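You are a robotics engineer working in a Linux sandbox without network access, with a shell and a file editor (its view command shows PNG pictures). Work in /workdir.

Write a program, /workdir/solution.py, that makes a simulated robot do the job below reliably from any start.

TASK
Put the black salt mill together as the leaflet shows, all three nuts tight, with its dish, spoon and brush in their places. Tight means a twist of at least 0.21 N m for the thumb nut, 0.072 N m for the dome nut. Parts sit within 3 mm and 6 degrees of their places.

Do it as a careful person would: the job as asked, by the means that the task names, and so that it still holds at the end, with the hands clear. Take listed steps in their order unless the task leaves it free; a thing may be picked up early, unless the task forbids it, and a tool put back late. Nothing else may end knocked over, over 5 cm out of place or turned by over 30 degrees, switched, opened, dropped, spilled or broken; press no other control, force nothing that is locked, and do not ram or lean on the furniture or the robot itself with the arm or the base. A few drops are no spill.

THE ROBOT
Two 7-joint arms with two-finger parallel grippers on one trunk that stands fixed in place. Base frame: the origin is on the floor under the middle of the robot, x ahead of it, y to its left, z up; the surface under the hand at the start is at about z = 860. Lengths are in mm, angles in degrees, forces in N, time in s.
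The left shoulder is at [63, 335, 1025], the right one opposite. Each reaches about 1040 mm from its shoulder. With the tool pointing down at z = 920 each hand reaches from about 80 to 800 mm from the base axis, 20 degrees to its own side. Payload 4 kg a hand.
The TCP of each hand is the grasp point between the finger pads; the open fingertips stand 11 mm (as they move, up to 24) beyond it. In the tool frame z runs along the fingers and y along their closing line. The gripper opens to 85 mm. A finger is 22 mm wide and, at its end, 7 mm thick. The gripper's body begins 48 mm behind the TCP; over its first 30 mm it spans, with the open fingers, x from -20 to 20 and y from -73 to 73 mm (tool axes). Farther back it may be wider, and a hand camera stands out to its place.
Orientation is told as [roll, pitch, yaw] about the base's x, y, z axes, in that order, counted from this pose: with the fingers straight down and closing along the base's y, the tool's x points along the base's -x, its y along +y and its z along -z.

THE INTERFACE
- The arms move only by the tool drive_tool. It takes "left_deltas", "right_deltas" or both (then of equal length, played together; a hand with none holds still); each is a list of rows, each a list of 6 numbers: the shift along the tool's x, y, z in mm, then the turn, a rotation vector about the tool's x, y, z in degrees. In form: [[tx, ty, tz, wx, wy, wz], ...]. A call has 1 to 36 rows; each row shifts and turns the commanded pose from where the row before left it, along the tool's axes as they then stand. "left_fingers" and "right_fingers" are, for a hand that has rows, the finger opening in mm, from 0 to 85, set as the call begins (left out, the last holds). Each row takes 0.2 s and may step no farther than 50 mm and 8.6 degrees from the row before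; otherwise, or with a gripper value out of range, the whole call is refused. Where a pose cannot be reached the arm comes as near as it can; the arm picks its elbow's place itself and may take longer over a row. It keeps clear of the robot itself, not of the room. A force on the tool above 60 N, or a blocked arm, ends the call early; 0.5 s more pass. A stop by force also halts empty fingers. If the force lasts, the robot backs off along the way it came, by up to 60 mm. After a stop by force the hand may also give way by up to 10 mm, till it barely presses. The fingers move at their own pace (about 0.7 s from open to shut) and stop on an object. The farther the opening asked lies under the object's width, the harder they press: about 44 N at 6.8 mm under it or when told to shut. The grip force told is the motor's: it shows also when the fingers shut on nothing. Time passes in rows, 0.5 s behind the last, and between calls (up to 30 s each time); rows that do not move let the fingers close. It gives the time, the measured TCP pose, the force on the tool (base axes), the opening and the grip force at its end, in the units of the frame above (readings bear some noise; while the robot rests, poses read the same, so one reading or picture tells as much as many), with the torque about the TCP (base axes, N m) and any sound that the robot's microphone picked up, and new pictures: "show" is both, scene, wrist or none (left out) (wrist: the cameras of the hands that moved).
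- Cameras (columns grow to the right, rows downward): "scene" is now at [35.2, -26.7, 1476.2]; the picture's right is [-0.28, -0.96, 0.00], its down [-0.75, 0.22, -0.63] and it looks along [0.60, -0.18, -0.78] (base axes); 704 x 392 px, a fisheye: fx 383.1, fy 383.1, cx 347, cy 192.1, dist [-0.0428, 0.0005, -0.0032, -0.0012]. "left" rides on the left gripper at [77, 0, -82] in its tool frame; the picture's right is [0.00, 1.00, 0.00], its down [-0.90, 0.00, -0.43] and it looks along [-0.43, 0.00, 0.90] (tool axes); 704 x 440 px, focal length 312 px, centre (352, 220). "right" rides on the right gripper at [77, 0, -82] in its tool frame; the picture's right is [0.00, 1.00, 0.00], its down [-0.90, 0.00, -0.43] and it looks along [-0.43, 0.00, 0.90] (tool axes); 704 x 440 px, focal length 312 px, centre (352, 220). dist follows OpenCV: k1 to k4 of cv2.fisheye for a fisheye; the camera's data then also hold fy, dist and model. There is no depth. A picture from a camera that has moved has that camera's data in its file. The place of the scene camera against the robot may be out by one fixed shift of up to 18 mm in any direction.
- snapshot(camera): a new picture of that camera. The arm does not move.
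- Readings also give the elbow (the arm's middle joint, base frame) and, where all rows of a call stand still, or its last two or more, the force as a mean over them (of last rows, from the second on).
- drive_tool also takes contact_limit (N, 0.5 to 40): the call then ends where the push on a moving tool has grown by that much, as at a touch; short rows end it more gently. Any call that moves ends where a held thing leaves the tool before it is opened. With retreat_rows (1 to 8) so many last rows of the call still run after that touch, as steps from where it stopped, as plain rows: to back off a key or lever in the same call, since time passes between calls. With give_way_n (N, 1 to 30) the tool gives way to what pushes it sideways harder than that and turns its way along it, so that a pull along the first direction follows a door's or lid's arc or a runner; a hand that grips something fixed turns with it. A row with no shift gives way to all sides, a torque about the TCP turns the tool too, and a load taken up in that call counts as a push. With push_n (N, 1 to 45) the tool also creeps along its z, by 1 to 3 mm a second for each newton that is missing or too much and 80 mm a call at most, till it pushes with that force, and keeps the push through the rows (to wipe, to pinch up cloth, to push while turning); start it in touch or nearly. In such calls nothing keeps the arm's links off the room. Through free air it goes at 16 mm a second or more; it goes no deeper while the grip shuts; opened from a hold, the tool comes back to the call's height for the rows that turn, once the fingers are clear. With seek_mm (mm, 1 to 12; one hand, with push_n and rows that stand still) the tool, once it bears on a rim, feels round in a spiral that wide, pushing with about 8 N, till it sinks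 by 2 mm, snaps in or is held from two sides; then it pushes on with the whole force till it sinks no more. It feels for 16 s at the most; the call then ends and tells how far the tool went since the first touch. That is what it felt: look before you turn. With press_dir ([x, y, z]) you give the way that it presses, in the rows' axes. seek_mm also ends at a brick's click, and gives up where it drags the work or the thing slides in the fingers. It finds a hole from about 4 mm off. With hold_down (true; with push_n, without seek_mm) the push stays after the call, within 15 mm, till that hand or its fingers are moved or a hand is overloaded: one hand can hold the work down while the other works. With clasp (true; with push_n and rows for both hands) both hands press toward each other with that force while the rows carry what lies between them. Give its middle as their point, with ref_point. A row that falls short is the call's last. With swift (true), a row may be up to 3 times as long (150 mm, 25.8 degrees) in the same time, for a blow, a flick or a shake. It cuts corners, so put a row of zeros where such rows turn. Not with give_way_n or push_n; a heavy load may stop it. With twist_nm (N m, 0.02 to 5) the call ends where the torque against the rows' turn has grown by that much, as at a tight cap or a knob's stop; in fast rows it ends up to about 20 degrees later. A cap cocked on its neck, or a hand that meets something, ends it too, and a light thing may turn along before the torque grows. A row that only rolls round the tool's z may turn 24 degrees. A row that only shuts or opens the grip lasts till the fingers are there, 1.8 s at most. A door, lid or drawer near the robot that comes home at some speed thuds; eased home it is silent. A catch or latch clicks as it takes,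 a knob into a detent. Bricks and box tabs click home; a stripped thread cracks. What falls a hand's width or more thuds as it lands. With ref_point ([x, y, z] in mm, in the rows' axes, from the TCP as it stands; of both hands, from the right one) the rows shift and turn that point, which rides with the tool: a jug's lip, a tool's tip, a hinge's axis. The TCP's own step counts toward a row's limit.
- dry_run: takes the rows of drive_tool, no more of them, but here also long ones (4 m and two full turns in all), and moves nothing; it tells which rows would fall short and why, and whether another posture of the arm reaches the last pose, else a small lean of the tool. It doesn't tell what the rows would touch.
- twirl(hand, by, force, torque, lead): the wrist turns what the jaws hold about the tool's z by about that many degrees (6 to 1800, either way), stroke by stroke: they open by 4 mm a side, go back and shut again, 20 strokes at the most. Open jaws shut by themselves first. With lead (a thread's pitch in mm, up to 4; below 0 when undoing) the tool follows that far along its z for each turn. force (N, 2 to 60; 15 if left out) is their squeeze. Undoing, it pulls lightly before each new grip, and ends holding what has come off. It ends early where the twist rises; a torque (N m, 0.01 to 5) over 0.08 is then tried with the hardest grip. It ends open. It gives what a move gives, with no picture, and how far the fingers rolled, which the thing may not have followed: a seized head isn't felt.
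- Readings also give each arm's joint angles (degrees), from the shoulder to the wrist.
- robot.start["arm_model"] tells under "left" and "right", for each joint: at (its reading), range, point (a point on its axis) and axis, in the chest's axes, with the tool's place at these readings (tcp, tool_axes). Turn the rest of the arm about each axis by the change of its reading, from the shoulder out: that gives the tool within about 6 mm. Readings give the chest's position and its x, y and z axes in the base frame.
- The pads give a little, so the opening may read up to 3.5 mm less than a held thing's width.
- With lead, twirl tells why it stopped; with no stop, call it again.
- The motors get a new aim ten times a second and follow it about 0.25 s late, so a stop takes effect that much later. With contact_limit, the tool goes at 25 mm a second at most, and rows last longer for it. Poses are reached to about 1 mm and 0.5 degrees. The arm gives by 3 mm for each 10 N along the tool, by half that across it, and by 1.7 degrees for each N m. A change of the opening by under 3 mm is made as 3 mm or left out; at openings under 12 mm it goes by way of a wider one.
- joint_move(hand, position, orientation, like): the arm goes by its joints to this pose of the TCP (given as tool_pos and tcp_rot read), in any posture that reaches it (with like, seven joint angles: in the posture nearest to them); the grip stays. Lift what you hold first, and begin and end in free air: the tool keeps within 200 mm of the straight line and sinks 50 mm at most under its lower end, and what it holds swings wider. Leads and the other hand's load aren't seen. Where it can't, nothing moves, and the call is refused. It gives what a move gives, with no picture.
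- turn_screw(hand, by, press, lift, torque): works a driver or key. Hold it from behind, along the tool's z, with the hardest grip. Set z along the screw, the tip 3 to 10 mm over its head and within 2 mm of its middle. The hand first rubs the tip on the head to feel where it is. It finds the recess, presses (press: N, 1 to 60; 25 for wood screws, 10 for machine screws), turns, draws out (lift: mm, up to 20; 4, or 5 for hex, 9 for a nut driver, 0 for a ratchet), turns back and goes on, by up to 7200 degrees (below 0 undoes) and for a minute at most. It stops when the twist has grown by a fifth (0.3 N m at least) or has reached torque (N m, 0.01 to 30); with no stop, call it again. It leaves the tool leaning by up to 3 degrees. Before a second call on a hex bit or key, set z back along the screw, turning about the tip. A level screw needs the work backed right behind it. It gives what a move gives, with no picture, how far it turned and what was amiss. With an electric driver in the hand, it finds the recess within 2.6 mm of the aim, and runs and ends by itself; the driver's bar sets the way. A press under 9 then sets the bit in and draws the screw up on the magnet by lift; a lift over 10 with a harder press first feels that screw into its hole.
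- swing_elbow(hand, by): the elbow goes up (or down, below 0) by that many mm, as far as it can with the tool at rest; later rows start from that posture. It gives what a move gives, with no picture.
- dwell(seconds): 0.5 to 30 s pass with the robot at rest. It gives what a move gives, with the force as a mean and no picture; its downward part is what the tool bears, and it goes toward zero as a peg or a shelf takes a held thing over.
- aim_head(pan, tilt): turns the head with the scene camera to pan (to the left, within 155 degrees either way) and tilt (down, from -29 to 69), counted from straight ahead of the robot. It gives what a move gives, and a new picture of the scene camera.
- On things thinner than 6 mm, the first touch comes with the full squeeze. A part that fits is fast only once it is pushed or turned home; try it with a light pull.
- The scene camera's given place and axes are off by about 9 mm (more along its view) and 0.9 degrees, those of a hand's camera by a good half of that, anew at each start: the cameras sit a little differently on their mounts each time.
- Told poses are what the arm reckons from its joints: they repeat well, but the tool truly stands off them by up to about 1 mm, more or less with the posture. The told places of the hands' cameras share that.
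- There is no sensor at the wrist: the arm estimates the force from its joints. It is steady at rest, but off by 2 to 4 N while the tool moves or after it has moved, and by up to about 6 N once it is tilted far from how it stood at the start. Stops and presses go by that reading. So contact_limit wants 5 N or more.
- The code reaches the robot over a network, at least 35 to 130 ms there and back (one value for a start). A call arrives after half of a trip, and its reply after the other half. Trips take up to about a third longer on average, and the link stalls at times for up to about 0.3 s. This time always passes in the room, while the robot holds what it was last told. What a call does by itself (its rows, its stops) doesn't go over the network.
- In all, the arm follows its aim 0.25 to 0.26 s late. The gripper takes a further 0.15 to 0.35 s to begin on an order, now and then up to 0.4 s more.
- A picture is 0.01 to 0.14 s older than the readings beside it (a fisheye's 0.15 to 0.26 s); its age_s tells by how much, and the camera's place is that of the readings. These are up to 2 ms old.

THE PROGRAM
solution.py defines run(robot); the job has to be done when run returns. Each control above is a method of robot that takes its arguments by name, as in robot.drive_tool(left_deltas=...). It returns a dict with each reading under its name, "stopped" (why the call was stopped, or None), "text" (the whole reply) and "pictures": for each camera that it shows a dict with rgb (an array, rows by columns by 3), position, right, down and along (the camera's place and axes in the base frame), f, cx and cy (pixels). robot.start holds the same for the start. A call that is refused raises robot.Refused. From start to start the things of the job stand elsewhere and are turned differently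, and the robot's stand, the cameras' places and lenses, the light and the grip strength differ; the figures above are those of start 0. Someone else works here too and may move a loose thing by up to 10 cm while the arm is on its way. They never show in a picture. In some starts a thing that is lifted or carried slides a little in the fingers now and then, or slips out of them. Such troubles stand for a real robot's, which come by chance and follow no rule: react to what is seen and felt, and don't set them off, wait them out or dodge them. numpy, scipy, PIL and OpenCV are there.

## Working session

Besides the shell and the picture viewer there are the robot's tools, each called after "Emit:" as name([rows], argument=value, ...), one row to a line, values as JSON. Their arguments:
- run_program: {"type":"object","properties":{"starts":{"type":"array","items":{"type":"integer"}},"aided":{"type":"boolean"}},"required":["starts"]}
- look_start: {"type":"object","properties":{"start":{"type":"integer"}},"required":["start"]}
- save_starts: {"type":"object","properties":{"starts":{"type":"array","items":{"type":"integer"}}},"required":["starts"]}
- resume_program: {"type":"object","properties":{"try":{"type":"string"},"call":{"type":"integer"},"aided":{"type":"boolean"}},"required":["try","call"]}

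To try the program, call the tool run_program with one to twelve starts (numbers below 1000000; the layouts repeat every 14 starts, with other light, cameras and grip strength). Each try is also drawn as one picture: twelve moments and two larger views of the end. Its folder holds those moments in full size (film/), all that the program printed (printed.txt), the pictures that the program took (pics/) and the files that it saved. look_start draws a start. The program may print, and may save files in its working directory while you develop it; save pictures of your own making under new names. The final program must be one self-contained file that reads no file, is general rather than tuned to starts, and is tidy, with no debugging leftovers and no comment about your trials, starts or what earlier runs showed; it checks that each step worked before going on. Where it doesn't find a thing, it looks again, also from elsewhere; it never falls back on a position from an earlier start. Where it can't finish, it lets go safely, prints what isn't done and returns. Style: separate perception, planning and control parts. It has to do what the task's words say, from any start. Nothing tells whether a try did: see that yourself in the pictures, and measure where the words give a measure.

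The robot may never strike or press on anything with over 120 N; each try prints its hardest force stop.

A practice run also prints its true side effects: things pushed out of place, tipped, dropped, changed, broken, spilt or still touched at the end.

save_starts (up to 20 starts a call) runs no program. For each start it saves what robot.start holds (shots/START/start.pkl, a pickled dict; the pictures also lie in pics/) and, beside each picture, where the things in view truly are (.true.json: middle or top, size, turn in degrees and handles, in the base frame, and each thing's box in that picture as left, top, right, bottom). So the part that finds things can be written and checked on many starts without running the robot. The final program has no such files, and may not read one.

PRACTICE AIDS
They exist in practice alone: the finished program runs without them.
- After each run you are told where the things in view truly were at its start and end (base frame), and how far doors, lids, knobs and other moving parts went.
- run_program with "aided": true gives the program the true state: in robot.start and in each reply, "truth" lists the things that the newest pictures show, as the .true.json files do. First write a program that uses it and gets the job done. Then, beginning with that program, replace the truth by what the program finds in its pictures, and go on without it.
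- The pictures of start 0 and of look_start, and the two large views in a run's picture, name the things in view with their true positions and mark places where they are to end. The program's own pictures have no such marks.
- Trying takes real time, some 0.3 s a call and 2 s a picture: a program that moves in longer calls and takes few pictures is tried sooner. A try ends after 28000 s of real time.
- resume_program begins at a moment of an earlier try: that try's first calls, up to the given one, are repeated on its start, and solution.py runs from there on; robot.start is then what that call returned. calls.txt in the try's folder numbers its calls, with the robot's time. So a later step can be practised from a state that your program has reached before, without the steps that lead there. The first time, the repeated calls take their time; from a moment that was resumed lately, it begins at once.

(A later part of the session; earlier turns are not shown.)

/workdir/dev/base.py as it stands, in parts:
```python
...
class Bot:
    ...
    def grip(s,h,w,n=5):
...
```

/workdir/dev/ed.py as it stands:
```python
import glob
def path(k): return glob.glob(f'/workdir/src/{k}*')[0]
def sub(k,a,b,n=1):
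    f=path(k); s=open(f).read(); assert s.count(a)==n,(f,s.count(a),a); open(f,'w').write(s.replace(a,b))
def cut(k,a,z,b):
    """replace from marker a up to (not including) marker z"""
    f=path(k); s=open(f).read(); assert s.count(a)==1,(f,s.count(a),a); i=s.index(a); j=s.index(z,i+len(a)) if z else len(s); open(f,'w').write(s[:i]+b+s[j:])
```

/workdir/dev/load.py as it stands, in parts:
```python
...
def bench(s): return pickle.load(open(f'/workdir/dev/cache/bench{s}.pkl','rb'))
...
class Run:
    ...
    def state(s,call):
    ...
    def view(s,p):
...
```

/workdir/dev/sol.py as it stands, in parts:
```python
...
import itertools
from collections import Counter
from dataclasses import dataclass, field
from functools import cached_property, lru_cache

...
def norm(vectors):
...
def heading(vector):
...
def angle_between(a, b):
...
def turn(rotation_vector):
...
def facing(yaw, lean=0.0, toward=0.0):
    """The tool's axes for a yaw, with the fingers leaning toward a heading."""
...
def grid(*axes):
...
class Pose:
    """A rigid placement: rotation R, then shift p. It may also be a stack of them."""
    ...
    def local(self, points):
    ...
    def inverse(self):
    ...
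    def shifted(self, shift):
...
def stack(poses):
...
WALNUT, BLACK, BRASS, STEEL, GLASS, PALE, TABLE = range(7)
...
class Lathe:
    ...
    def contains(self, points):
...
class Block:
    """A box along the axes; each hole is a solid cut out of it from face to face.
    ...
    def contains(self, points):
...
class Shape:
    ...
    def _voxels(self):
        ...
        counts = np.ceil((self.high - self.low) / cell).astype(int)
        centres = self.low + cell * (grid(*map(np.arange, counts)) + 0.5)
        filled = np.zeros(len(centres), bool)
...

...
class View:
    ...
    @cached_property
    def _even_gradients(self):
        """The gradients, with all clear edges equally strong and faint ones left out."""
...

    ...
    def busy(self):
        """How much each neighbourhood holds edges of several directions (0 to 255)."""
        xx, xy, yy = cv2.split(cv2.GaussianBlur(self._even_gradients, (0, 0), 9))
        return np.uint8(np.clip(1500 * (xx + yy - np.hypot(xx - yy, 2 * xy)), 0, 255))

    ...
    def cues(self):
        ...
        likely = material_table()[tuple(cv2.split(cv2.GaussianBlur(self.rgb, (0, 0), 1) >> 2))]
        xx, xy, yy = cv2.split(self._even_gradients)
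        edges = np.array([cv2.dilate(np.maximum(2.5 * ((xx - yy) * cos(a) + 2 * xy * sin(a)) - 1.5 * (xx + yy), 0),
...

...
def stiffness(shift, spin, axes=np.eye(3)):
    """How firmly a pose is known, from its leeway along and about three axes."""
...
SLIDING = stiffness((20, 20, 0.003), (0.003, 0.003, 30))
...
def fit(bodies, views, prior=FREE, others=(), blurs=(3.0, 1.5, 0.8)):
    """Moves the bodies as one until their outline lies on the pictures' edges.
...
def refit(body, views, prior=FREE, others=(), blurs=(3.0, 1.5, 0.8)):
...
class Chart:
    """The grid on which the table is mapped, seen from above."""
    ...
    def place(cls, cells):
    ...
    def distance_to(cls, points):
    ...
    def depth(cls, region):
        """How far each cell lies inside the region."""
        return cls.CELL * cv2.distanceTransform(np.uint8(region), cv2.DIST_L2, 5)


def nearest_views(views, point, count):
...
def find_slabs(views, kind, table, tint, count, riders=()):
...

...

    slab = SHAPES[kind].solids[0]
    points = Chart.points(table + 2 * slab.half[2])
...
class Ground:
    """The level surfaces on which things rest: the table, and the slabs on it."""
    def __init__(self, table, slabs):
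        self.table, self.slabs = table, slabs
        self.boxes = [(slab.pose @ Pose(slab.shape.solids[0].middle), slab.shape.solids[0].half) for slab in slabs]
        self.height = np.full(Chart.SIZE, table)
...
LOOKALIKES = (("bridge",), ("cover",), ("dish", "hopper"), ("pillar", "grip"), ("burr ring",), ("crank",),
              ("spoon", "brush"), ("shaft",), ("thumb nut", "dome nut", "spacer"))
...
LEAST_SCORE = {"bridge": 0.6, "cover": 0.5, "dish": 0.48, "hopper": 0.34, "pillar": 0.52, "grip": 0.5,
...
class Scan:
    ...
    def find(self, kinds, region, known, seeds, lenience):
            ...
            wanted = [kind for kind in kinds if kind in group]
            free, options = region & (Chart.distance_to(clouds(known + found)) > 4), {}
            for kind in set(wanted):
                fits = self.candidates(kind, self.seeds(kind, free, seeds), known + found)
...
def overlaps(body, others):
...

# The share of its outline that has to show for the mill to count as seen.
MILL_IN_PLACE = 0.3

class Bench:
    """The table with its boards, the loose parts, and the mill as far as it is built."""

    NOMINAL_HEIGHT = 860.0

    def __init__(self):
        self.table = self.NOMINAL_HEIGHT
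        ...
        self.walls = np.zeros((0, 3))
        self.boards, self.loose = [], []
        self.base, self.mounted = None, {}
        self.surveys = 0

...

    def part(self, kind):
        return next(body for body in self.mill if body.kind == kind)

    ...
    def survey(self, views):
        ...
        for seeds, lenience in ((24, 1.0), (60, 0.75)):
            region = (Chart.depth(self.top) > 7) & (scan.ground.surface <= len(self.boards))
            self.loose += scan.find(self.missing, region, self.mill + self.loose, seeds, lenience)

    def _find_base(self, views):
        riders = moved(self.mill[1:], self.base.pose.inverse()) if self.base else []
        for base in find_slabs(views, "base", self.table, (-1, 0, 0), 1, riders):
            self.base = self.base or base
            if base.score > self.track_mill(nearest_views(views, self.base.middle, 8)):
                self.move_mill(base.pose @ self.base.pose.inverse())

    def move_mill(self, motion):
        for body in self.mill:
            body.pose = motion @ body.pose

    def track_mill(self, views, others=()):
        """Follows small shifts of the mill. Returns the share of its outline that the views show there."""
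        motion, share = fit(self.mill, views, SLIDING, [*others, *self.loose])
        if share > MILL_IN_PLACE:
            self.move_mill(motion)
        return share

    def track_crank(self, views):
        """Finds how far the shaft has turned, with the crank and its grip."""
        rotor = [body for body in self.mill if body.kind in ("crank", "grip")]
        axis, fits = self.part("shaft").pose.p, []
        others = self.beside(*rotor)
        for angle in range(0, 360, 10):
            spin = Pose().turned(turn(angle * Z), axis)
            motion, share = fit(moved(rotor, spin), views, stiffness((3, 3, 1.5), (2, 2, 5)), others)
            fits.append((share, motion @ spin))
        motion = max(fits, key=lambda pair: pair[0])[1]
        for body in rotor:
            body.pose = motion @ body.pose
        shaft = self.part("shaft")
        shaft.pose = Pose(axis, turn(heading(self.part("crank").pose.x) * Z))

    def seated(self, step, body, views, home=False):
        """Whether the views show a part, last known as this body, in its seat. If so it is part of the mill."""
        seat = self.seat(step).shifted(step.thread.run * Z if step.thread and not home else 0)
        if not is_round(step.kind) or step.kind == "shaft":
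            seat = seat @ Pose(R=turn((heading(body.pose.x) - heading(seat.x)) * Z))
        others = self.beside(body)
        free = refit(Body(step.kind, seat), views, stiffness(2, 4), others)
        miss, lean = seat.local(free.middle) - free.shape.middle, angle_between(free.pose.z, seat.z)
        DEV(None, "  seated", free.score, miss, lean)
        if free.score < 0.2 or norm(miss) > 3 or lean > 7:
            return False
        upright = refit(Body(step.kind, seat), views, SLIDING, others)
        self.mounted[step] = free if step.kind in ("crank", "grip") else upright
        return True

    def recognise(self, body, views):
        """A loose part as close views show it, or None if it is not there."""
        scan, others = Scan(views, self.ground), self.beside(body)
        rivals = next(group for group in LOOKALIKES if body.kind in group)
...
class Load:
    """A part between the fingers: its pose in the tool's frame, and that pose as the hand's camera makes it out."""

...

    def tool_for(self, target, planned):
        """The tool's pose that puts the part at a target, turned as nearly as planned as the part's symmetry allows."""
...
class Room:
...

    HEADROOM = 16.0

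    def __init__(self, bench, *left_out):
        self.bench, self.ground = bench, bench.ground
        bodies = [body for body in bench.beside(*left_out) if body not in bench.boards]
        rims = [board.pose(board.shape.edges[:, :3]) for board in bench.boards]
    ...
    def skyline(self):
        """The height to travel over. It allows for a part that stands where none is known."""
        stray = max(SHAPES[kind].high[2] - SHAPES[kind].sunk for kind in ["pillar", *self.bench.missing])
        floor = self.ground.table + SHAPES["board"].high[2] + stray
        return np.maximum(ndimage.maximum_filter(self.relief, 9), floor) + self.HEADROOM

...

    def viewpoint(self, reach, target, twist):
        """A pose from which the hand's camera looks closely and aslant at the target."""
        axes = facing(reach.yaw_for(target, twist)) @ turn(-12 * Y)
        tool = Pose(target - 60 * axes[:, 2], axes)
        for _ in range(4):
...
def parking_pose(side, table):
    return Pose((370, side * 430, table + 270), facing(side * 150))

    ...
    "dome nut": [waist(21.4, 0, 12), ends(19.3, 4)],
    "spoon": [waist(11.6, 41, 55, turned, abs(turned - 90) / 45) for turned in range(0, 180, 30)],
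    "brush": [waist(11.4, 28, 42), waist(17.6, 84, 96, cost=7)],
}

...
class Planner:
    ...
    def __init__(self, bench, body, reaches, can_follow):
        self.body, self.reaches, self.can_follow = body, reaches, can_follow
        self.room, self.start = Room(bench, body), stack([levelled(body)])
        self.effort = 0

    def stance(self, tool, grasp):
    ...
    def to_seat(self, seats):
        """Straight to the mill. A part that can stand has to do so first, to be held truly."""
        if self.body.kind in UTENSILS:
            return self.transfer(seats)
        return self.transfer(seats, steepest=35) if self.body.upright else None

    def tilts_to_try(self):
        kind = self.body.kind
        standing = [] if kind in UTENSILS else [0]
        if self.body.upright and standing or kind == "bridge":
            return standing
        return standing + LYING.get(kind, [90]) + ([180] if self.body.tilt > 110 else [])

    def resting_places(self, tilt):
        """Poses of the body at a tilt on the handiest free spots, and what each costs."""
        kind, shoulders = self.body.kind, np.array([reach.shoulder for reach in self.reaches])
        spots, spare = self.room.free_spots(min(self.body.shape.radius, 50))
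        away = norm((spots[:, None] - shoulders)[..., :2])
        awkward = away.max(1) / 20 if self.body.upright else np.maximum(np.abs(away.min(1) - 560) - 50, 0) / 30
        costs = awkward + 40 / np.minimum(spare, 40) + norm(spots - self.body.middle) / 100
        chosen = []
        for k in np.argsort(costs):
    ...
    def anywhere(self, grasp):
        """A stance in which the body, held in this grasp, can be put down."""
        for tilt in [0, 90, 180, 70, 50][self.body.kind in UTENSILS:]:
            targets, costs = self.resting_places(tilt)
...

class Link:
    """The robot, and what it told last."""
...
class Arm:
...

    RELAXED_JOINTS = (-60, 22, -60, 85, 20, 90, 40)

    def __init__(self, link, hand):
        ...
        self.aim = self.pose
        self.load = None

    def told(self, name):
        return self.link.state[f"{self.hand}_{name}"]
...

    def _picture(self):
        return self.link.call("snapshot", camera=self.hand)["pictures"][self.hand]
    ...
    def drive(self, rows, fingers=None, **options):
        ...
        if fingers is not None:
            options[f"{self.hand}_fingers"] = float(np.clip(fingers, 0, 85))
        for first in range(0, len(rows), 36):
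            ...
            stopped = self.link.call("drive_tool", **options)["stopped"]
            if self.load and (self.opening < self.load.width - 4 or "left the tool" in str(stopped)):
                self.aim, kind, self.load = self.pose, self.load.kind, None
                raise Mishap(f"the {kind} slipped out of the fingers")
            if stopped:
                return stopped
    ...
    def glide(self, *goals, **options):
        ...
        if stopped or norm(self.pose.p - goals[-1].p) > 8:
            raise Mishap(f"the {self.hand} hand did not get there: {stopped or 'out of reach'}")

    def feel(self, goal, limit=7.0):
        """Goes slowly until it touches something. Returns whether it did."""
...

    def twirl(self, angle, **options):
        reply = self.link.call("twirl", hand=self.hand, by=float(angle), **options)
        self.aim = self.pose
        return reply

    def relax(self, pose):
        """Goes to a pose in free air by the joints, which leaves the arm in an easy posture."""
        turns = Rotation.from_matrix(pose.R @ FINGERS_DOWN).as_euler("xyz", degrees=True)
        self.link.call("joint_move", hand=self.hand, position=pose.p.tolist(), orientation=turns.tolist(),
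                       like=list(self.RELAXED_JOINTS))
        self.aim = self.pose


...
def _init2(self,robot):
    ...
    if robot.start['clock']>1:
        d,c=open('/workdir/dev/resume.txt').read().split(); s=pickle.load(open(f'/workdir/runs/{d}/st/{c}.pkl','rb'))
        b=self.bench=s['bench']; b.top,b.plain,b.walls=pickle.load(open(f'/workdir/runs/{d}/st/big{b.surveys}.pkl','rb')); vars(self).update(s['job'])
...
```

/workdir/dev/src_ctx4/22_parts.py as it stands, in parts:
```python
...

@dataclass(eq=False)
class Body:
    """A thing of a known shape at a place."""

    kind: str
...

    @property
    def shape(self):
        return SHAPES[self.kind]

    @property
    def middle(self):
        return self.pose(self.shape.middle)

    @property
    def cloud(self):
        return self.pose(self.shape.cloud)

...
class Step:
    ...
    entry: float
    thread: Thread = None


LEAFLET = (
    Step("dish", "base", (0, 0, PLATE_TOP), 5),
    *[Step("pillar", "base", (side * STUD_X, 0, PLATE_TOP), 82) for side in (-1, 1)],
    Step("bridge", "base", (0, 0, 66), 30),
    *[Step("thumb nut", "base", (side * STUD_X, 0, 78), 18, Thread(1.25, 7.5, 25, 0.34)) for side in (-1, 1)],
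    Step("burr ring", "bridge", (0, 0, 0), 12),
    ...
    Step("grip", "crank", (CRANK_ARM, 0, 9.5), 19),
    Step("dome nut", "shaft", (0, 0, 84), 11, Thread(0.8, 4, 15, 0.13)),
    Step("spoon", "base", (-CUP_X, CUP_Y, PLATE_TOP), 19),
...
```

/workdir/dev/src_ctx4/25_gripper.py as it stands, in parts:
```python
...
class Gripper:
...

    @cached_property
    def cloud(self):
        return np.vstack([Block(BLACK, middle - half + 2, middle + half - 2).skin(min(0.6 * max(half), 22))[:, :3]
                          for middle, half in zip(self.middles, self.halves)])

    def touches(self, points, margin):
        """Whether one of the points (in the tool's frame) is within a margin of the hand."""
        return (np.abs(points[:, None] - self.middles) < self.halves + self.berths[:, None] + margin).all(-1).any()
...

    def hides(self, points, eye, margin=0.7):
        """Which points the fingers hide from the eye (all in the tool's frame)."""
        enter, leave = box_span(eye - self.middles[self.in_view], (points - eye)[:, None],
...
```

```bash
cd /workdir
cat > /tmp/e1.py <<'E'
import sys; sys.path.insert(0,'/workdir/dev')
from ed import *
sub('00','from collections import Counter\n','from collections import Counter\nfrom contextlib import contextmanager, suppress\n')

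# ---- shapes
cut('20','        centres = self.low + cell * (grid(','\n    def hides(','''        filled = np.zeros(counts, bool)
        section = self.low + cell * (grid([0], *map(np.arange, counts[1:])) + 0.5)
        for k, solid in itertools.product(range(counts[0]), self.solids):
            if solid.material != GLASS:
                filled[k] |= solid.contains(section + k * cell * X).reshape(counts[1:])
        return cell, np.pad(filled, 1)
''')
sub('20','''    @cached_property
    def _voxels(self):''','''    @cached_property
    def slab(self):
        """The box on whose top other things can rest."""
        return self.solids[0] if isinstance(self.solids[0], Block) else Block(self.material, self.low, self.high)

    @cached_property
    def _voxels(self):''')
sub('22','Thread(1.25, 7.5, 25, 0.34)','Thread(1.25, 7.5, 25, 0.27)')
sub('22','Thread(0.8, 4, 15, 0.13)','Thread(0.8, 4, 15, 0.11)')
sub('22','''    thread: Thread = None
''','''    thread: Thread = None

    @property
    def run(self):
        """How high over its seat the part stands when it is just put on."""
        return self.thread.run if self.thread else 0
''')

# ---- camera
sub('30','''    @cached_property
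    def _even_gradients(self):''','''    def _even_gradients(self):''')
sub('30','cv2.GaussianBlur(self._even_gradients, ','cv2.GaussianBlur(self._even_gradients(), ')
sub('30','cv2.split(self._even_gradients)','cv2.split(self._even_gradients())')

# ---- chart, ground
sub('36','return cls.CELL * cv2.distanceTransform(np.uint8(region), cv2.DIST_L2, 5)',
 'return cls.CELL * np.minimum(cv2.distanceTransform(np.uint8(region), cv2.DIST_L2, 5), max(cls.SIZE))')
sub('36','slab = SHAPES[kind].solids[0]','slab = SHAPES[kind].slab')
sub('36','[(slab.pose @ Pose(slab.shape.solids[0].middle), slab.shape.solids[0].half) for slab in slabs]',
 '[(body.pose @ Pose(body.shape.slab.middle), body.shape.slab.half) for body in slabs]')

# ---- detection
sub('38','''            free, options = region & (Chart.distance_to(clouds(known + found)) > 4), {}
''','''            taken = clouds(body for body in known + found if body not in self.ground.slabs)
            free, options = region & (Chart.distance_to(taken) > 4), {}
''')

# ---- bench
cut('39','# The share of its outline','\n\nclass Bench','''# The share of its outline that has to show for the mill, or a part of it, to count as seen.
IN_PLACE = 0.3
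''')
sub('39','''        self.boards, self.loose = [], []
        self.base, self.mounted = None, {}
''','''        self.boards, self.loose, self.lost = [], [], []
        self.base, self.mounted, self.holes = None, {}, {}
''')
sub('39','''    """The table with its boards, the loose parts, and the mill as far as it is built."""
''','''    """The table with its boards, the loose parts, and the mill as far as it is built.

    Lost parts are kept as they were last known. The holes are where the spoon and the brush stood.
    """
''')
sub('39','''    def part(self, kind):
''','''    @property
    def rotor(self):
        return [body for kind in ("crank", "grip") for body in self.mill if body.kind == kind]

    def ground_for(self, body):
        """The ground with the flat parts on which a fallen body may lie."""
        flat = [other for other in self.beside(body) if other.kind in ("bridge", "cover") and other.upright]
        return Ground(self.table, self.ground.slabs + sorted(flat, key=lambda other: other.middle[2]))

    def part(self, kind):
''')
cut('39','''        self.loose = []
        for seeds''','\n    def _find_base','''        region = (Chart.depth(self.top) > 7) & (scan.ground.surface <= len(self.boards))
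        before, self.loose = self.loose, []
        self.loose += scan.find(self.missing, region, self.mill, 24, 1.0)
        for body in before:
            if body.kind in self.missing and not overlaps(body, self.loose):
                self.loose.append(body)
        self.loose += scan.find(self.missing, region, self.mill + self.loose, 60, 0.75)

    def search(self, lost, views, lenience):
        """Looks for a lost part in close views of where it was last known."""
        region = self.top & (Chart.distance_to([lost.middle]) < 170)
        wanted = [kind for kind in self.missing if kind == lost.kind]
        self.loose += Scan(views, self.ground_for(lost)).find(wanted, region, self.mill + self.loose, 24, lenience)
''')
cut('39','    def track_mill(','\n\n@dataclass\nclass Load','''    def track_mill(self, views, others=()):
        """Follows small shifts of the mill. Returns whether the views show it there; the others may hide it."""
        sure = [body for body in self.mill if body not in others]
        motion, share = fit(sure, views, SLIDING, [*others, *self.loose])
        DEV(None, "  mill", share, motion(self.base.pose.p) - self.base.pose.p)
        if share > IN_PLACE:
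            self.move_mill(motion)
        return share > IN_PLACE

    def track_crank(self, views):
        """Finds how far the shaft has turned, with the crank and its grip."""
        crank, shaft, others, fits = self.part("crank"), self.part("shaft"), self.beside(*self.rotor), []
        seat = self.seat(step_of("crank")).p
        for angle in range(0, 360, 10):
            spin = Pose(seat, turn(angle * Z)) @ crank.pose.inverse()
            motion, share = fit(moved(self.rotor, spin), views, stiffness((3, 3, 1.5), (3, 3, 5)), others)
            fits.append((share, motion @ spin))
        motion = max(fits, key=lambda pair: pair[0])[1]
        for body in self.rotor:
            body.pose = motion @ body.pose
        shaft.pose = Pose(shaft.pose.p, turn(heading(crank.pose.x) * Z))

    def over_seat(self, step, views):
        """The part as the views show it, in its seat or stuck above it; None if they do not show it there."""
        body, seat = self.mounted[step], self.seat(step)
        seat = seat @ Pose(R=turn((heading(body.pose.x) - heading(seat.x)) * Z))
        rest = [other for other in self.mill if other is not body]
        error = fit(rest, views, stiffness(2, 0.003), [body, *self.loose])[0].p
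        fits = [refit(Body(step.kind, seat.shifted(error + height * Z)), views, stiffness(2, 4), self.beside(body))
                for height in np.arange(0, step.entry + 2, 3)]
        best = max(fits, key=lambda found: found.score * (1.15 if found is fits[0] and not step.thread else 1))
        DEV(None, "  over", best.score, best.middle - error - seat(best.shape.middle), angle_between(best.pose.z, seat.z), error)
        return Body(step.kind, best.pose.shifted(-error), best.score) if best.score > IN_PLACE else None

    def take_as_seated(self, step, body, views):
        """Makes a body the mill's part, if it sits in its seat. A nut may still stand up on its thread."""
        seat = self.seat(step)
        miss = seat.local(body.middle) - body.shape.middle
        height = np.clip(miss[2], 0, step.run)
        if norm(miss - height * Z) > 2.8 or angle_between(body.pose.z, seat.z) > 7:
            return False
        if step.kind not in ("crank", "grip"):
            upright = Body(step.kind, Pose(seat.p + height * Z, turn(heading(body.pose.x) * Z)))
            body = refit(upright, views, SLIDING, self.beside(self.mounted[step]))
        self.mounted[step] = body
        return True

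    def height(self, step):
        """How high a mounted part stands over its seat."""
        return self.mounted[step].pose.p[2] - self.seat(step).p[2]

    def recognise(self, body, views, lenience):
        """A loose part as close views show it, or None if it is not there."""
        scan, others = Scan(views, self.ground_for(body)), self.beside(body)
        rivals = next(group for group in LOOKALIKES if body.kind in group)
        fits = {kind: scan.candidates(kind, [body.middle], others, 6) for kind in rivals
                if kind == body.kind or kind in self.missing}
        fits[body.kind].append(settle(body, views, scan.ground, others))
        best = max(itertools.chain(*fits.values()), key=by_score)
        DEV(None, "  recognise", bodies=[best])
        self.loose.remove(body)
        if best.score > lenience * LEAST_SCORE[best.kind]:
            self.loose.append(best)
            if best.kind == body.kind:
                return best
        self.lost.append(body)
        return None
''')
cut('39','''    """A part between the fingers: its pose''','    def tool_for','''    """A part between the fingers, and its pose in the tool's frame."""

    kind: str
    width: float
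    hold: Pose

    @classmethod
    def taken(cls, body, view, others):
        """The load from a view of the part, gripped but still at its place."""
        prior = stiffness((2, 2, 0.1), 0.2) if body.upright else stiffness((2, 2, 0.7), 2)
        return cls(body.kind, view.opening, view.tool.inverse() @ refit(body, [view], prior, others).pose)

    @property
    def grasp(self):
        return Grasp(self.kind, self.hold.inverse(), self.width)

    def update(self, view, others):
        """Follows a slide between the pads. Returns whether there was one."""
        def fitted(shift, slide, spin):
            prior = stiffness((slide, 0.1, slide), (0.1, spin, 0.1), view.tool.R)
            return refit(Body(self.kind, view.tool @ self.hold.shifted(shift)), [view], prior, others)

        unmoved = fitted(0 * Z, 0.1, 0.1)
        best = max((fitted(shift, 5, 1.5) for shift in (0 * Z, 4 * Z, 8 * Z, -4 * Z, 4 * X, -4 * X)), key=by_score)
        slid = best.score > unmoved.score + 0.15
        DEV(None, "  slide", unmoved.score, best.score, (best.middle - unmoved.middle) @ view.tool.R, slid)
        if slid:
            self.hold = view.tool.inverse() @ best.pose
        return slid

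''')
sub('39','''            if base.score > self.track_mill(nearest_views(views, self.base.middle, 8)):
''','''            if base.score > fit(self.mill, nearest_views(views, self.base.middle, 8), SLIDING)[1]:
''')
sub('22','''def fingertip_placeholder''','',0)
open(path('22'),'a').write('''def step_of(kind):
    return next(step for step in LEAFLET if step.kind == kind)


''')
E
python /tmp/e1.py; tail -12 src/22_parts.py; head -5 src/25_gripper.py
```

```text
    Step("crank", "shaft", (0, 0, 73.5), 22),
    Step("grip", "crank", (CRANK_ARM, 0, 9.5), 19),
    Step("dome nut", "shaft", (0, 0, 84), 11, Thread(0.8, 4, 15, 0.11)),
    Step("spoon", "base", (-CUP_X, CUP_Y, PLATE_TOP), 19),
    Step("brush", "base", (CUP_X, CUP_Y, PLATE_TOP), 19),
)


def step_of(kind):
    return next(step for step in LEAFLET if step.kind == kind)


def fingertip(opening):
    """How far the fingertips stand beyond the TCP: the fingers swing on 57 mm links."""
    return np.sqrt(57.15 ** 2 - (opening / 2 - 5.5) ** 2) - 32.55
```

```bash
cd /workdir; grep -c IN_PLACE src/39_bench.py; for r in runs/014_* runs/015_*; do grep -A1 " seated " $r/log.txt | grep -v '^--' | awk '{ if ($4=="seated") {s=$5" "$6" "$7" "$8" "$9} else print $5, $6, s }' ; done | sort | awk '{k=$1; a[k]=a[k]" | "$3" "$4" "$5" "$6" "$7} END{for(k in a) print k, a[k]}' | cut -c1-330
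```

```text
4
spacer  | 0.46 [-0.47 0.02 -0.16] 2.2 | 0.53 [0.36 -1.4 -0.78] 3.0 | 0.6 [0.56 -0.08 -0.63] 2.1 | 0.63 [0.31 -0.53 -0.39] 0.78
pillar  | 0.47 [-0.63 0.11 -1.1] 0.51 | 0.52 [0.79 0.9 -1.2] 0.14 | 0.53 [-0.12 -0.48 -1.7] 0.31 | 0.53 [-1.0 -0.58 -1.3] 0.41 | 0.58 [-0.31 -0.69 -1.2] 0.03 | 0.58 [-0.68 -0.81 -1.8] 0.17 | 0.59 [0.5 0.48 -0.46] 0.51 | 0.59 [0.72 -0.07 -1.7] 0.19 | 0.6 [-0.25 0.15 -1.2] 0.42 | 0.6 [0.04 0.66 -1.1] 0.25 | 0.62 [0.74 -0.31 -0.69]
dish  | 0.46 [0.58 0.55 0.01] 0.22 | 0.5 [0.2 -0.22 -0.47] 0.44 | 0.52 [0.52 0.26 0.09] 0.07 | 0.52 [0.7 0.81 -0.29] 0.12
burr  | 0.6 [0.2 0.32 0.25] 0.5 | 0.63 [-1.1 0.11 -0.29] 0.46 | 0.64 [0.25 0.2 0.05] 0.03 | 0.67 [0.61 -0.69 0.6] 0.24
shaft  | 0.45 [-0.21 -0.85 -0.11] 0.1 | 0.45 [-0.35 0.31 0.01] 0.72 | 0.52 [0.17 1.1 0.45] 0.48 | 0.55 [0.86 -0.49 -0.73] 0.21
hopper  | 0.42 [0.83 -0.9 -1.7] 1.4 | 0.43 [-0 1.4 -1.1] 1.2 | 0.48 [-0.69 -0.64 -0.74] 0.59 | 0.48 [-0.97 1.1 -1.6] 1.0
thumb  | 0.62 [-0.09 -0.1 -1.2] 2.3 | 0.62 [-0.35 -0.2 -0.75] 2.9 | 0.63 [-0.1 -0.29 -0.32] 1.8 | 0.64 [-0.39 -0.11 -0.8] 1.9 | 0.66 [0.06 0.1 -0.96] 1.3 | 0.66 [0.18 0.36 -1.0] 0.87 | 0.69 [-0.1 0.03 -1.0] 0.66 | 0.69 [0.43 -0.41 -1.5] 0.73 | 0.7 [0.76 -0.38 -0.77] 0.6 | 0.72 [-0.09 0.12 -0.49] 1.1
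spoon  | 0.47 [0.41 -0.05 -0.21] 0.44 | 0.48 [0.21 -0.1 -0.14] 0.16 | 0.61 [-0.4 0.49 0.76] 0.48 | 0.63 [-0.38 -0.22 0.74] 0.57
crank  | 0.52 [0.14 -0.45 -1.3] 3.4 | 0.54 [1.8 0.2 -1.9] 3.6 | 0.57 [0.43 1.2 -1.7] 3.6 | 0.6 [0.07 0.15 -1.3] 3.7
bridge  | 0.63 [0.92 -0.27 -0.62] 0.04 | 0.64 [-0.83 0.66 -1.1] 0.32 | 0.66 [-0.34 0.25 -1.5] 0.13 | 0.66 [0.52 -0.52 0.26] 0.29 | 0.68 [0.24 0.55 -1.1] 0.22 | 0.75 [-0.51 0.03 -0.97] 0.33
dome  | 0.52 [0.7 -0.33 0.29] 1.6 | 0.55 [-0.45 0.16 0.44] 2.5 | 0.62 [-0.7 -0.49 0.91] 1.8 | 0.62 [0.17 -0.05 0.25] 2.4
brush  | 0.48 [0.55 -0.24 0.04] 0.44 | 0.49 [-0.06 0.27 -0.79] 0.74 | 0.53 [-0.88 0.44 0.5] 0.53
cover  | 0.55 [0.42 -1.8 -0.85] 0.15 | 0.57 [0.63 0.25 -0.57] 0.29 | 0.57 [1.1 -0.69 -0.95] 0.6 | 0.64 [0.43 -1.2 -0.04] 0.71
grip  | 0.53 [0.09 -0.41 0.41] 0.63 | 0.56 [-0.44 -0.24 0.46] 1.4 | 0.57 [0.85 -0.41 0.17] 1.9 | 0.63 [-0.46 -0.17 0.18] 1.2
2  | 0.53 [0.82 0.36 -0.46] 3.7 | 0.6 [2.1 0.32 -0.22] 0.56 | 0.62 [-0.04 0.1 -1.1] 0.7 | 0.62 [-0.84 0.99 -0.46] 1.2 | 0.63 [-0.21 0.03 -1.0] 1.6 | 0.63 [1.2 0.04 0.02] 0.83 | 0.64 [0.01 -0.16 -0.6] 2.1 | 0.64 [0.03 0.07 -0.93] 0.9 | 0.66 [0 0.24 -0.24] 1.7 | 0.66 [0.52 -0.34 -1.2] 1.4 | 0.67 [-0 -0.1 -0.87] 2.1 | 0.69 [0.67 -0
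```

```bash
cd /workdir && cat > /tmp/e2.py <<'E'
import sys; sys.path.insert(0,'/workdir/dev')
from ed import *
sub('39','if norm(miss - height * Z) > 2.8 or angle_between(body.pose.z, seat.z) > 7:',
 'if norm(miss[:2]) > 3.5 or not -4 < miss[2] - height < 2.8 or angle_between(body.pose.z, seat.z) > 8:')

# ---- room
sub('40','''    HEADROOM = 16.0

    def __init__(self, bench, *left_out):
        self.bench, self.ground = bench, bench.ground
''','''    def __init__(self, bench, *left_out, headroom=16.0):
        self.bench, self.ground, self.headroom = bench, bench.ground, headroom
        self.strays = set(bench.missing) - {body.kind for body in left_out if body} | {"pillar"}
''')
sub('40','for kind in ["pillar", *self.bench.missing])','for kind in self.strays)')
sub('40','floor) + self.HEADROOM','floor) + self.headroom')
sub('40','''    def viewpoint(self, reach, target, twist):''','''    def viewpoint(self, reach, target, twist, distance):''')
sub('40','tool = Pose(target - 60 * axes[:, 2], axes)','tool = Pose(target - distance * axes[:, 2], axes)')
sub('40','Pose((370, side * 430, table + 270), facing(side * 150))','Pose((400, side * 560, table + 270), facing(side * 170))')

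# ---- grasps
sub('44','''    "spoon": [waist(11.6, 41, 55, turned, abs(turned - 90) / 45) for turned in range(0, 180, 30)],
    "brush": [waist(11.4, 28, 42), waist(17.6, 84, 96, cost=7)],
''','''    "spoon": [Pinch(4.3, (0, 1, 80), (0, 1, 97), (0, 1, 0)),
              *[waist(11.6, 41, 55, turned, 6 + abs(turned - 90) / 45) for turned in range(0, 180, 30)]],
    "brush": [waist(17.6, 84, 96), waist(11.4, 28, 42, cost=6)],
''')
sub('44','''        self.body, self.reaches, self.can_follow = body, reaches, can_follow
        self.room, self.start = Room(bench, body), stack([levelled(body)])
''','''        self.body, self.reaches, self.can_follow = body, reaches, can_follow
        self.room, self.start = Room(bench, body, headroom=20), stack([levelled(body)])
        self.hole = bench.holes.get(body.kind)
''')
cut('44','''        """Straight to the mill. A part''','''        kind, shoulders = self.body.kind''','''        """Straight to the mill. A part that can stand has to do so first, to be held truly."""
        if self.can_stand and not self.body.upright:
            return None
        return self.transfer(seats, steepest=STEEPEST_LEAN if self.body.kind in UTENSILS else 35)

    @property
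    def can_stand(self):
        return self.body.kind not in UTENSILS or bool(self.hole)

    def tilts_to_try(self):
        kind = self.body.kind
        if self.body.upright or kind == "bridge":
            return [90 if kind in UTENSILS else 0]
        return [0, *LYING.get(kind, [90])] + ([180] if self.body.tilt > 110 else [])

    def resting_places(self, tilt):
        """Poses of the body at a tilt on the handiest free spots, and what each costs."""
        if self.body.kind in UTENSILS and tilt % 180 == 0:
            return [self.hole] if self.hole and not tilt else [], np.zeros(1)
''')
sub('44','for tilt in [0, 90, 180, 70, 50][self.body.kind in UTENSILS:]:','for tilt in (0, 90, 180, 70, 50):')

# ---- arm
sub('60','''class Link:''','''class Slip(Mishap):
    """A part has left the fingers."""

    def __init__(self, body):
        super().__init__(f"the {body.kind} slipped out of the fingers")
        self.body = body


class Link:''')
sub('60','(-60, 22, -60, 85, 20, 90, 40)','(-18, 10, 0, 88, 0, 88, 45)')
sub('60','''        self.load = None

    def told''','''        self.load, self.opening_asked = None, self.opening

    def told''')
sub('60','''    def _picture(self):''','''    @property
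    def awkward(self):
        """Whether the arm has wound itself into a posture with little way left."""
        angles = self.told("joint angles")
        return angles[1] < 0 or abs(angles[2]) > 65

    @property
    def held(self):
        return self.load and Body(self.load.kind, self.pose @ self.load.hold)

    def _picture(self):''')
sub('60','''            options[f"{self.hand}_fingers"] = float(np.clip(fingers, 0, 85))''','''            options[f"{self.hand}_fingers"] = self.opening_asked = float(np.clip(fingers, 0, 85))''')
sub('60','''            if self.load and (self.opening < self.load.width - 4 or "left the tool" in str(stopped)):
                self.aim, kind, self.load = self.pose, self.load.kind, None
                raise Mishap(f"the {kind} slipped out of the fingers")
''','''            if self.load and (self.opening < self.opening_asked + 1.5 or "left the tool" in str(stopped)):
                self.aim, body, self.load = self.pose, self.held, None
                raise Slip(body)
''')
sub('60','''            raise Mishap(f"the {self.hand} hand did not get there: {stopped or 'out of reach'}")
''','''            raise Mishap(f"the {self.hand} hand did not get there: {stopped or 'out of reach'}")
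        self.aim = self.aim.shifted((self.pose.p - self.aim.p) / 2)
''')
sub('60','''    def twirl(self, angle, **options):
        reply = self.link.call("twirl", hand=self.hand, by=float(angle), **options)
        self.aim = self.pose
        return reply
''','''    def twirl(self, angle, **options):
        """Turns what is between the fingers. Returns whether the torque asked for has ended it."""
        stopped = self.link.call("twirl", hand=self.hand, by=float(angle), **options)["stopped"]
        self.aim = self.pose
        DEV(None, "  twirl", angle, options.get("torque"), self.pose.p, self.link.state.get("fingers rolled"), arm=self)
        return "rose to the torque" in str(stopped)
''')
sub('60','''        self.link.call("joint_move", hand=self.hand, position=pose.p.tolist(), orientation=turns.tolist(),
                       like=list(self.RELAXED_JOINTS))
        self.aim = self.pose
''','''        with suppress(Mishap):
            self.link.call("joint_move", hand=self.hand, position=pose.p.tolist(), orientation=turns.tolist(),
                           like=list(self.RELAXED_JOINTS))
            self.aim = self.pose
        DEV(None, "  relaxed", self.hand, self.told("joint angles"), arm=self)
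''')
E
python /tmp/e2.py; grep -n "dry_run\|joint_move" runs/014_start3/calls.txt | head -3; sed -n 1,12p runs/014_start3/calls.txt | cut -c1-160; cat dev/x4.py | head -40
```

```text
3:3 0.3 s dry_run
6:6 6.5 s dry_run
10:10 10.9 s dry_run
1 0.1 s snapshot
2 0.2 s snapshot
3 0.3 s dry_run
4 1.2 s drive_tool
5 6.4 s drive_tool
6 6.5 s dry_run
7 7.4 s drive_tool
8 10.8 s drive_tool
9 10.8 s snapshot
10 10.9 s dry_run
11 11.8 s drive_tool
12 14.2 s drive_tool

def _tr(arm,name):
    arm.look(); T=[t for t in _T.truth if NAMES.get(t['name'])==name]
    if not T: return None
    t=min(T,key=lambda t:norm(arm.pose.p-t['centre'])); return t['centre'],t['yaw'],t['tilt']
def _xrun(self):
    PINCHES['spoon']=[Pinch(4.3,(0,0.95,80),(0,0.95,97),(0,1,0))]; PINCHES['brush']=[waist(17.6,84,96)]
    self.insist(self.survey)
    for step in LEAFLET[-2:]:
        try: self.insist(self.mount,step)
        except Mishap: pass
    for step in LEAFLET[1:5]: self.insist(self.mount,step)
    step=LEAFLET[4]; self.use(hand_for_nut(self.reaches,step.kind,self.bench.seat(step).p).hand)
    arm,home=self.reach_nut(step)
    def tw(by,torque,force=25):
        r=arm.twirl(by,force=force,torque=torque,lead=1.25)
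        DEV(self,'  TW',by,torque,r.get('fingers rolled'),r['stopped'],_tr(arm,'thumb nut'))
        arm.move(Pose((*home.p[:2], max(arm.aim.p[2], home.p[2])), swing(arm.aim.z, -Z) @ arm.aim.R))
        return r
    DEV(self,'  T0',_tr(arm,'thumb nut'),[t for t in _T.truth if t['name']=='thumb nut'])
    for k in range(5):
        r=tw(1800,0.1)
        if r['stopped']: break
    DEV(self,'  TEXT',r['text'][:900].replace('\n',' ; '))
    def ramp(limit):
        arm.move(Pose(arm.aim.p,facing(arm.reach.yaw_for(home.p,arm.twist/2))),Pose(arm.aim.p,home.R))
        arm.set_fingers(0); DEV(self,'  R0',arm.told('wrist_torque'),_tr(arm,'thumb nut'))
        t0=arm.told('wrist_torque')[2]
        for k in range(14):
            arm.drive([[0,0,0,0,0,1.0],STILL,STILL]); t=arm.told('wrist_torque')[2]
            DEV(self,'  R',k,arm.told('tcp_rot')[2],round(1000*(t-t0)),_tr(arm,'thumb nut') if k%2 else '')
            if abs(t-t0)>limit: break
        arm.set_fingers(45); DEV(self,'  R1',arm.told('wrist_torque'),_tr(arm,'thumb nut'))
    tw(60,0.1); ramp(0.16)
    tw(60,0.21); tw(60,0.21); tw(60,0.34); tw(60,0.34); tw(60,0.34,45); tw(120,0.34); ramp(0.5)
    tw(120,0.5); tw(120,0.7); tw(120,1.0); tw(120,1.4)
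Job.run=_xrun
```

```bash
cd /workdir && for r in runs/015_*; do echo $r; grep -E " (TW|R0|R1) " $r/log.txt | cut -c1-210; grep -E " R " $r/log.txt | awk '{printf "%s ", $7}'; echo; done; grep -h twirl runs/014_start3/log.txt | cut -c1-150
```

```text
runs/015_start10
729 c508 p116   TW 1800 0.1 900.0 None [[568.0 -19.0 949.0] 105.0 0]
790 c511 p117   TW 1800 0.1 710.0 None [[568.0 -19.0 947.0] 116.0 0]
855 c514 p118   TW 1800 0.1 552.0 the twist at the wrist rose to the torque asked for [[568.0 -19.0 945.0] -81.0 0]
868 c517 p119   TW 60 0.1 1.0 the twist at the wrist rose to the torque asked for [[568.0 -19.0 945.0] -82.0 0]
872 c521 p120   R0 [0.05 0.12 -0.09] [[568.0 -19.0 945.0] -82.0 0]
875 c524 p121   R1 [0.04 0.02 0.12] [[568.0 -19.0 945.0] -82.0 0]
888 c526 p122   TW 60 0.21 2.0 the twist at the wrist rose to the torque asked for [[568.0 -19.0 945.0] -86.0 0]
902 c529 p123   TW 60 0.21 2.0 the twist at the wrist rose to the torque asked for [[568.0 -19.0 945.0] -89.0 0]
915 c532 p124   TW 60 0.34 1.0 the twist at the wrist rose to the torque asked for [[568.0 -19.0 945.0] -92.0 0]
928 c535 p125   TW 60 0.34 2.0 the twist at the wrist rose to the torque asked for [[568.0 -19.0 945.0] -94.0 0]
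942 c538 p126   TW 60 0.34 1.0 the twist at the wrist rose to the torque asked for [[568.0 -19.0 945.0] -94.0 0]
956 c541 p127   TW 120 0.34 22.0 the twist at the wrist rose to the torque asked for [[568.0 -19.0 945.0] -95.0 0]
961 c545 p128   R0 [-0.13 -0.26 0.23] [[568.0 -19.0 945.0] -95.0 0]
978 c568 p136   R1 [-0.17 0.05 -0.02] [[568.0 -19.0 945.0] -96.0 0]
988 c570 p137   TW 120 0.5 120.0 None [[568.0 -19.0 945.0] -96.0 0]
1008 c573 p138   TW 120 0.7 120.0 None [[568.0 -19.0 945.0] -97.0 0]
1026 c576 p139   TW 120 1.0 120.0 None [[568.0 -19.0 945.0] -98.0 0]
1044 c579 p140   TW 120 1.4 120.0 None [[568.0 -19.0 945.0] -98.0 0]
270 240 170 150 100 200 210 0 -70 -60 40 20 120 60 20 
runs/015_start4
610 c392 p89   TW 1800 0.1 930.0 None [[527.0 159.0 949.0] -64.0 0]
672 c395 p90   TW 1800 0.1 710.0 None [[527.0 159.0 947.0] -55.0 0]
728 c398 p91   TW 1800 0.1 502.0 the twist at the wrist rose to the torque asked for [[527.0 159.0 945.0] 144.0 0]
742 c401 p92   TW 60 0.1 0 the twist at the wrist rose to the torque asked for [[527.0 159.0 945.0] 143.0 0]
748 c405 p93   R0 [-0.21 0.18 -0.03] [[527.0 159.0 945.0] 143.0 0]
754 c411 p95   R1 [-0.12 0.05 0.03] [[527.0 159.0 945.0] 142.0 0]
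766 c413 p96   TW 60 0.21 2.0 the twist at the wrist rose to the torque asked for [[527.0 159.0 945.0] 136.0 0]
780 c416 p97   TW 60 0.21 1.0 the twist at the wrist rose to the torque asked for [[527.0 159.0 945.0] 132.0 0]
793 c419 p98   TW 60 0.34 1.0 the twist at the wrist rose to the torque asked for [[527.0 159.0 945.0] 131.0 0]
806 c422 p99   TW 60 0.34 0 the twist at the wrist rose to the torque asked for [[527.0 159.0 945.0] 130.0 0]
815 c425 p100   TW 60 0.34 60.0 None [[527.0 159.0 945.0] 130.0 0]
828 c428 p101   TW 120 0.34 1.0 the twist at the wrist rose to the torque asked for [[527.0 159.0 945.0] 129.0 0]
834 c432 p102   R0 [0.21 0.08 -0.07] [[527.0 159.0 945.0] 129.0 0]
853 c455 p110   R1 [-0.16 0.1 -0.02] [[527.0 159.0 945.0] 129.0 0]
865 c457 p111   TW 120 0.5 1.0 the twist at the wrist rose to the torque asked for [[527.0 159.0 945.0] 129.0 0]
876 c460 p112   TW 120 0.7 120.0 None [[527.0 159.0 945.0] 128.0 0]
895 c463 p113   TW 120 1.0 120.0 None [[527.0 159.0 945.0] 127.0 0]
913 c466 p114   TW 120 1.4 120.0 None [[527.0 159.0 945.0] 126.0 0]
50 130 230 170 280 120 20 280 270 170 150 100 210 -40 -120 60 60 
673 c452 p98   twirl [-1.0 -0.81 3.9] 890.0 | off[0 0 0] F[0.7 0.1 1.2] w44.5 
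734 c454 p98   twirl [-0.94 -0.61 1.6] 720.0 | off[0 0 0] F[-1.0 0.3 0.8] w44.5 
800 c456 p98   twirl [-1.3 -0.21 0.71] 553.0 | off[0 0 0] F[-0.9 -1.6 1.4] w44.5 the twist at the wrist rose 
813 c458 p98   twirl [-1.0 -0.81 0.71] 1.0 | off[0 0 0] F[1.5 -0.8 1.1] w44.5 the twist at the wrist rose 
1206 c717 p155   twirl [-0.88 -0.9 6.6] 900.0 | off[0 0 0] F[-0.1 -0.6 0.9] w44.5 
1267 c719 p155   twirl [-1.3 -0.7 4.4] 710.0 | off[0 0 0] F[-1.7 0.8 -0.2] w44.5 
1333 c721 p155   twirl [-1.1 -0.8 3.3] 553.0 | off[0 0 0] F[-1.2 0.6 -0.2] w44.5 the twist at the wrist rose 
1346 c723 p155   twirl [-0.08 -0.6 3.5] 1.0 | off[0 0 0] F[0.1 1.0 -0.6] w44.5 the twist at the wrist rose 
2098 c1240 p268   twirl [0.1 0.75 4.3] 870.0 | off[0 0 0] F[-1.6 0.8 -0.9] w32.8 
2170 c1242 p268   twirl [-0.9 1.2 2.4] 910.0 | off[0 0 0] F[-1.4 -0.2 -1.1] w33.6 
2224 c1244 p268   twirl [-1.1 1.3 1.6] 509.0 | off[0 0 0] F[-1.2 0.4 -0.5] w32.3 the twist at the wrist rose 
2237 c1246 p268   twirl [-0.2 -0.15 1.9] 2.0 | off[0 0 0] F[-1.4 0 -0.8] w32.8 the twist at the wrist rose 
```

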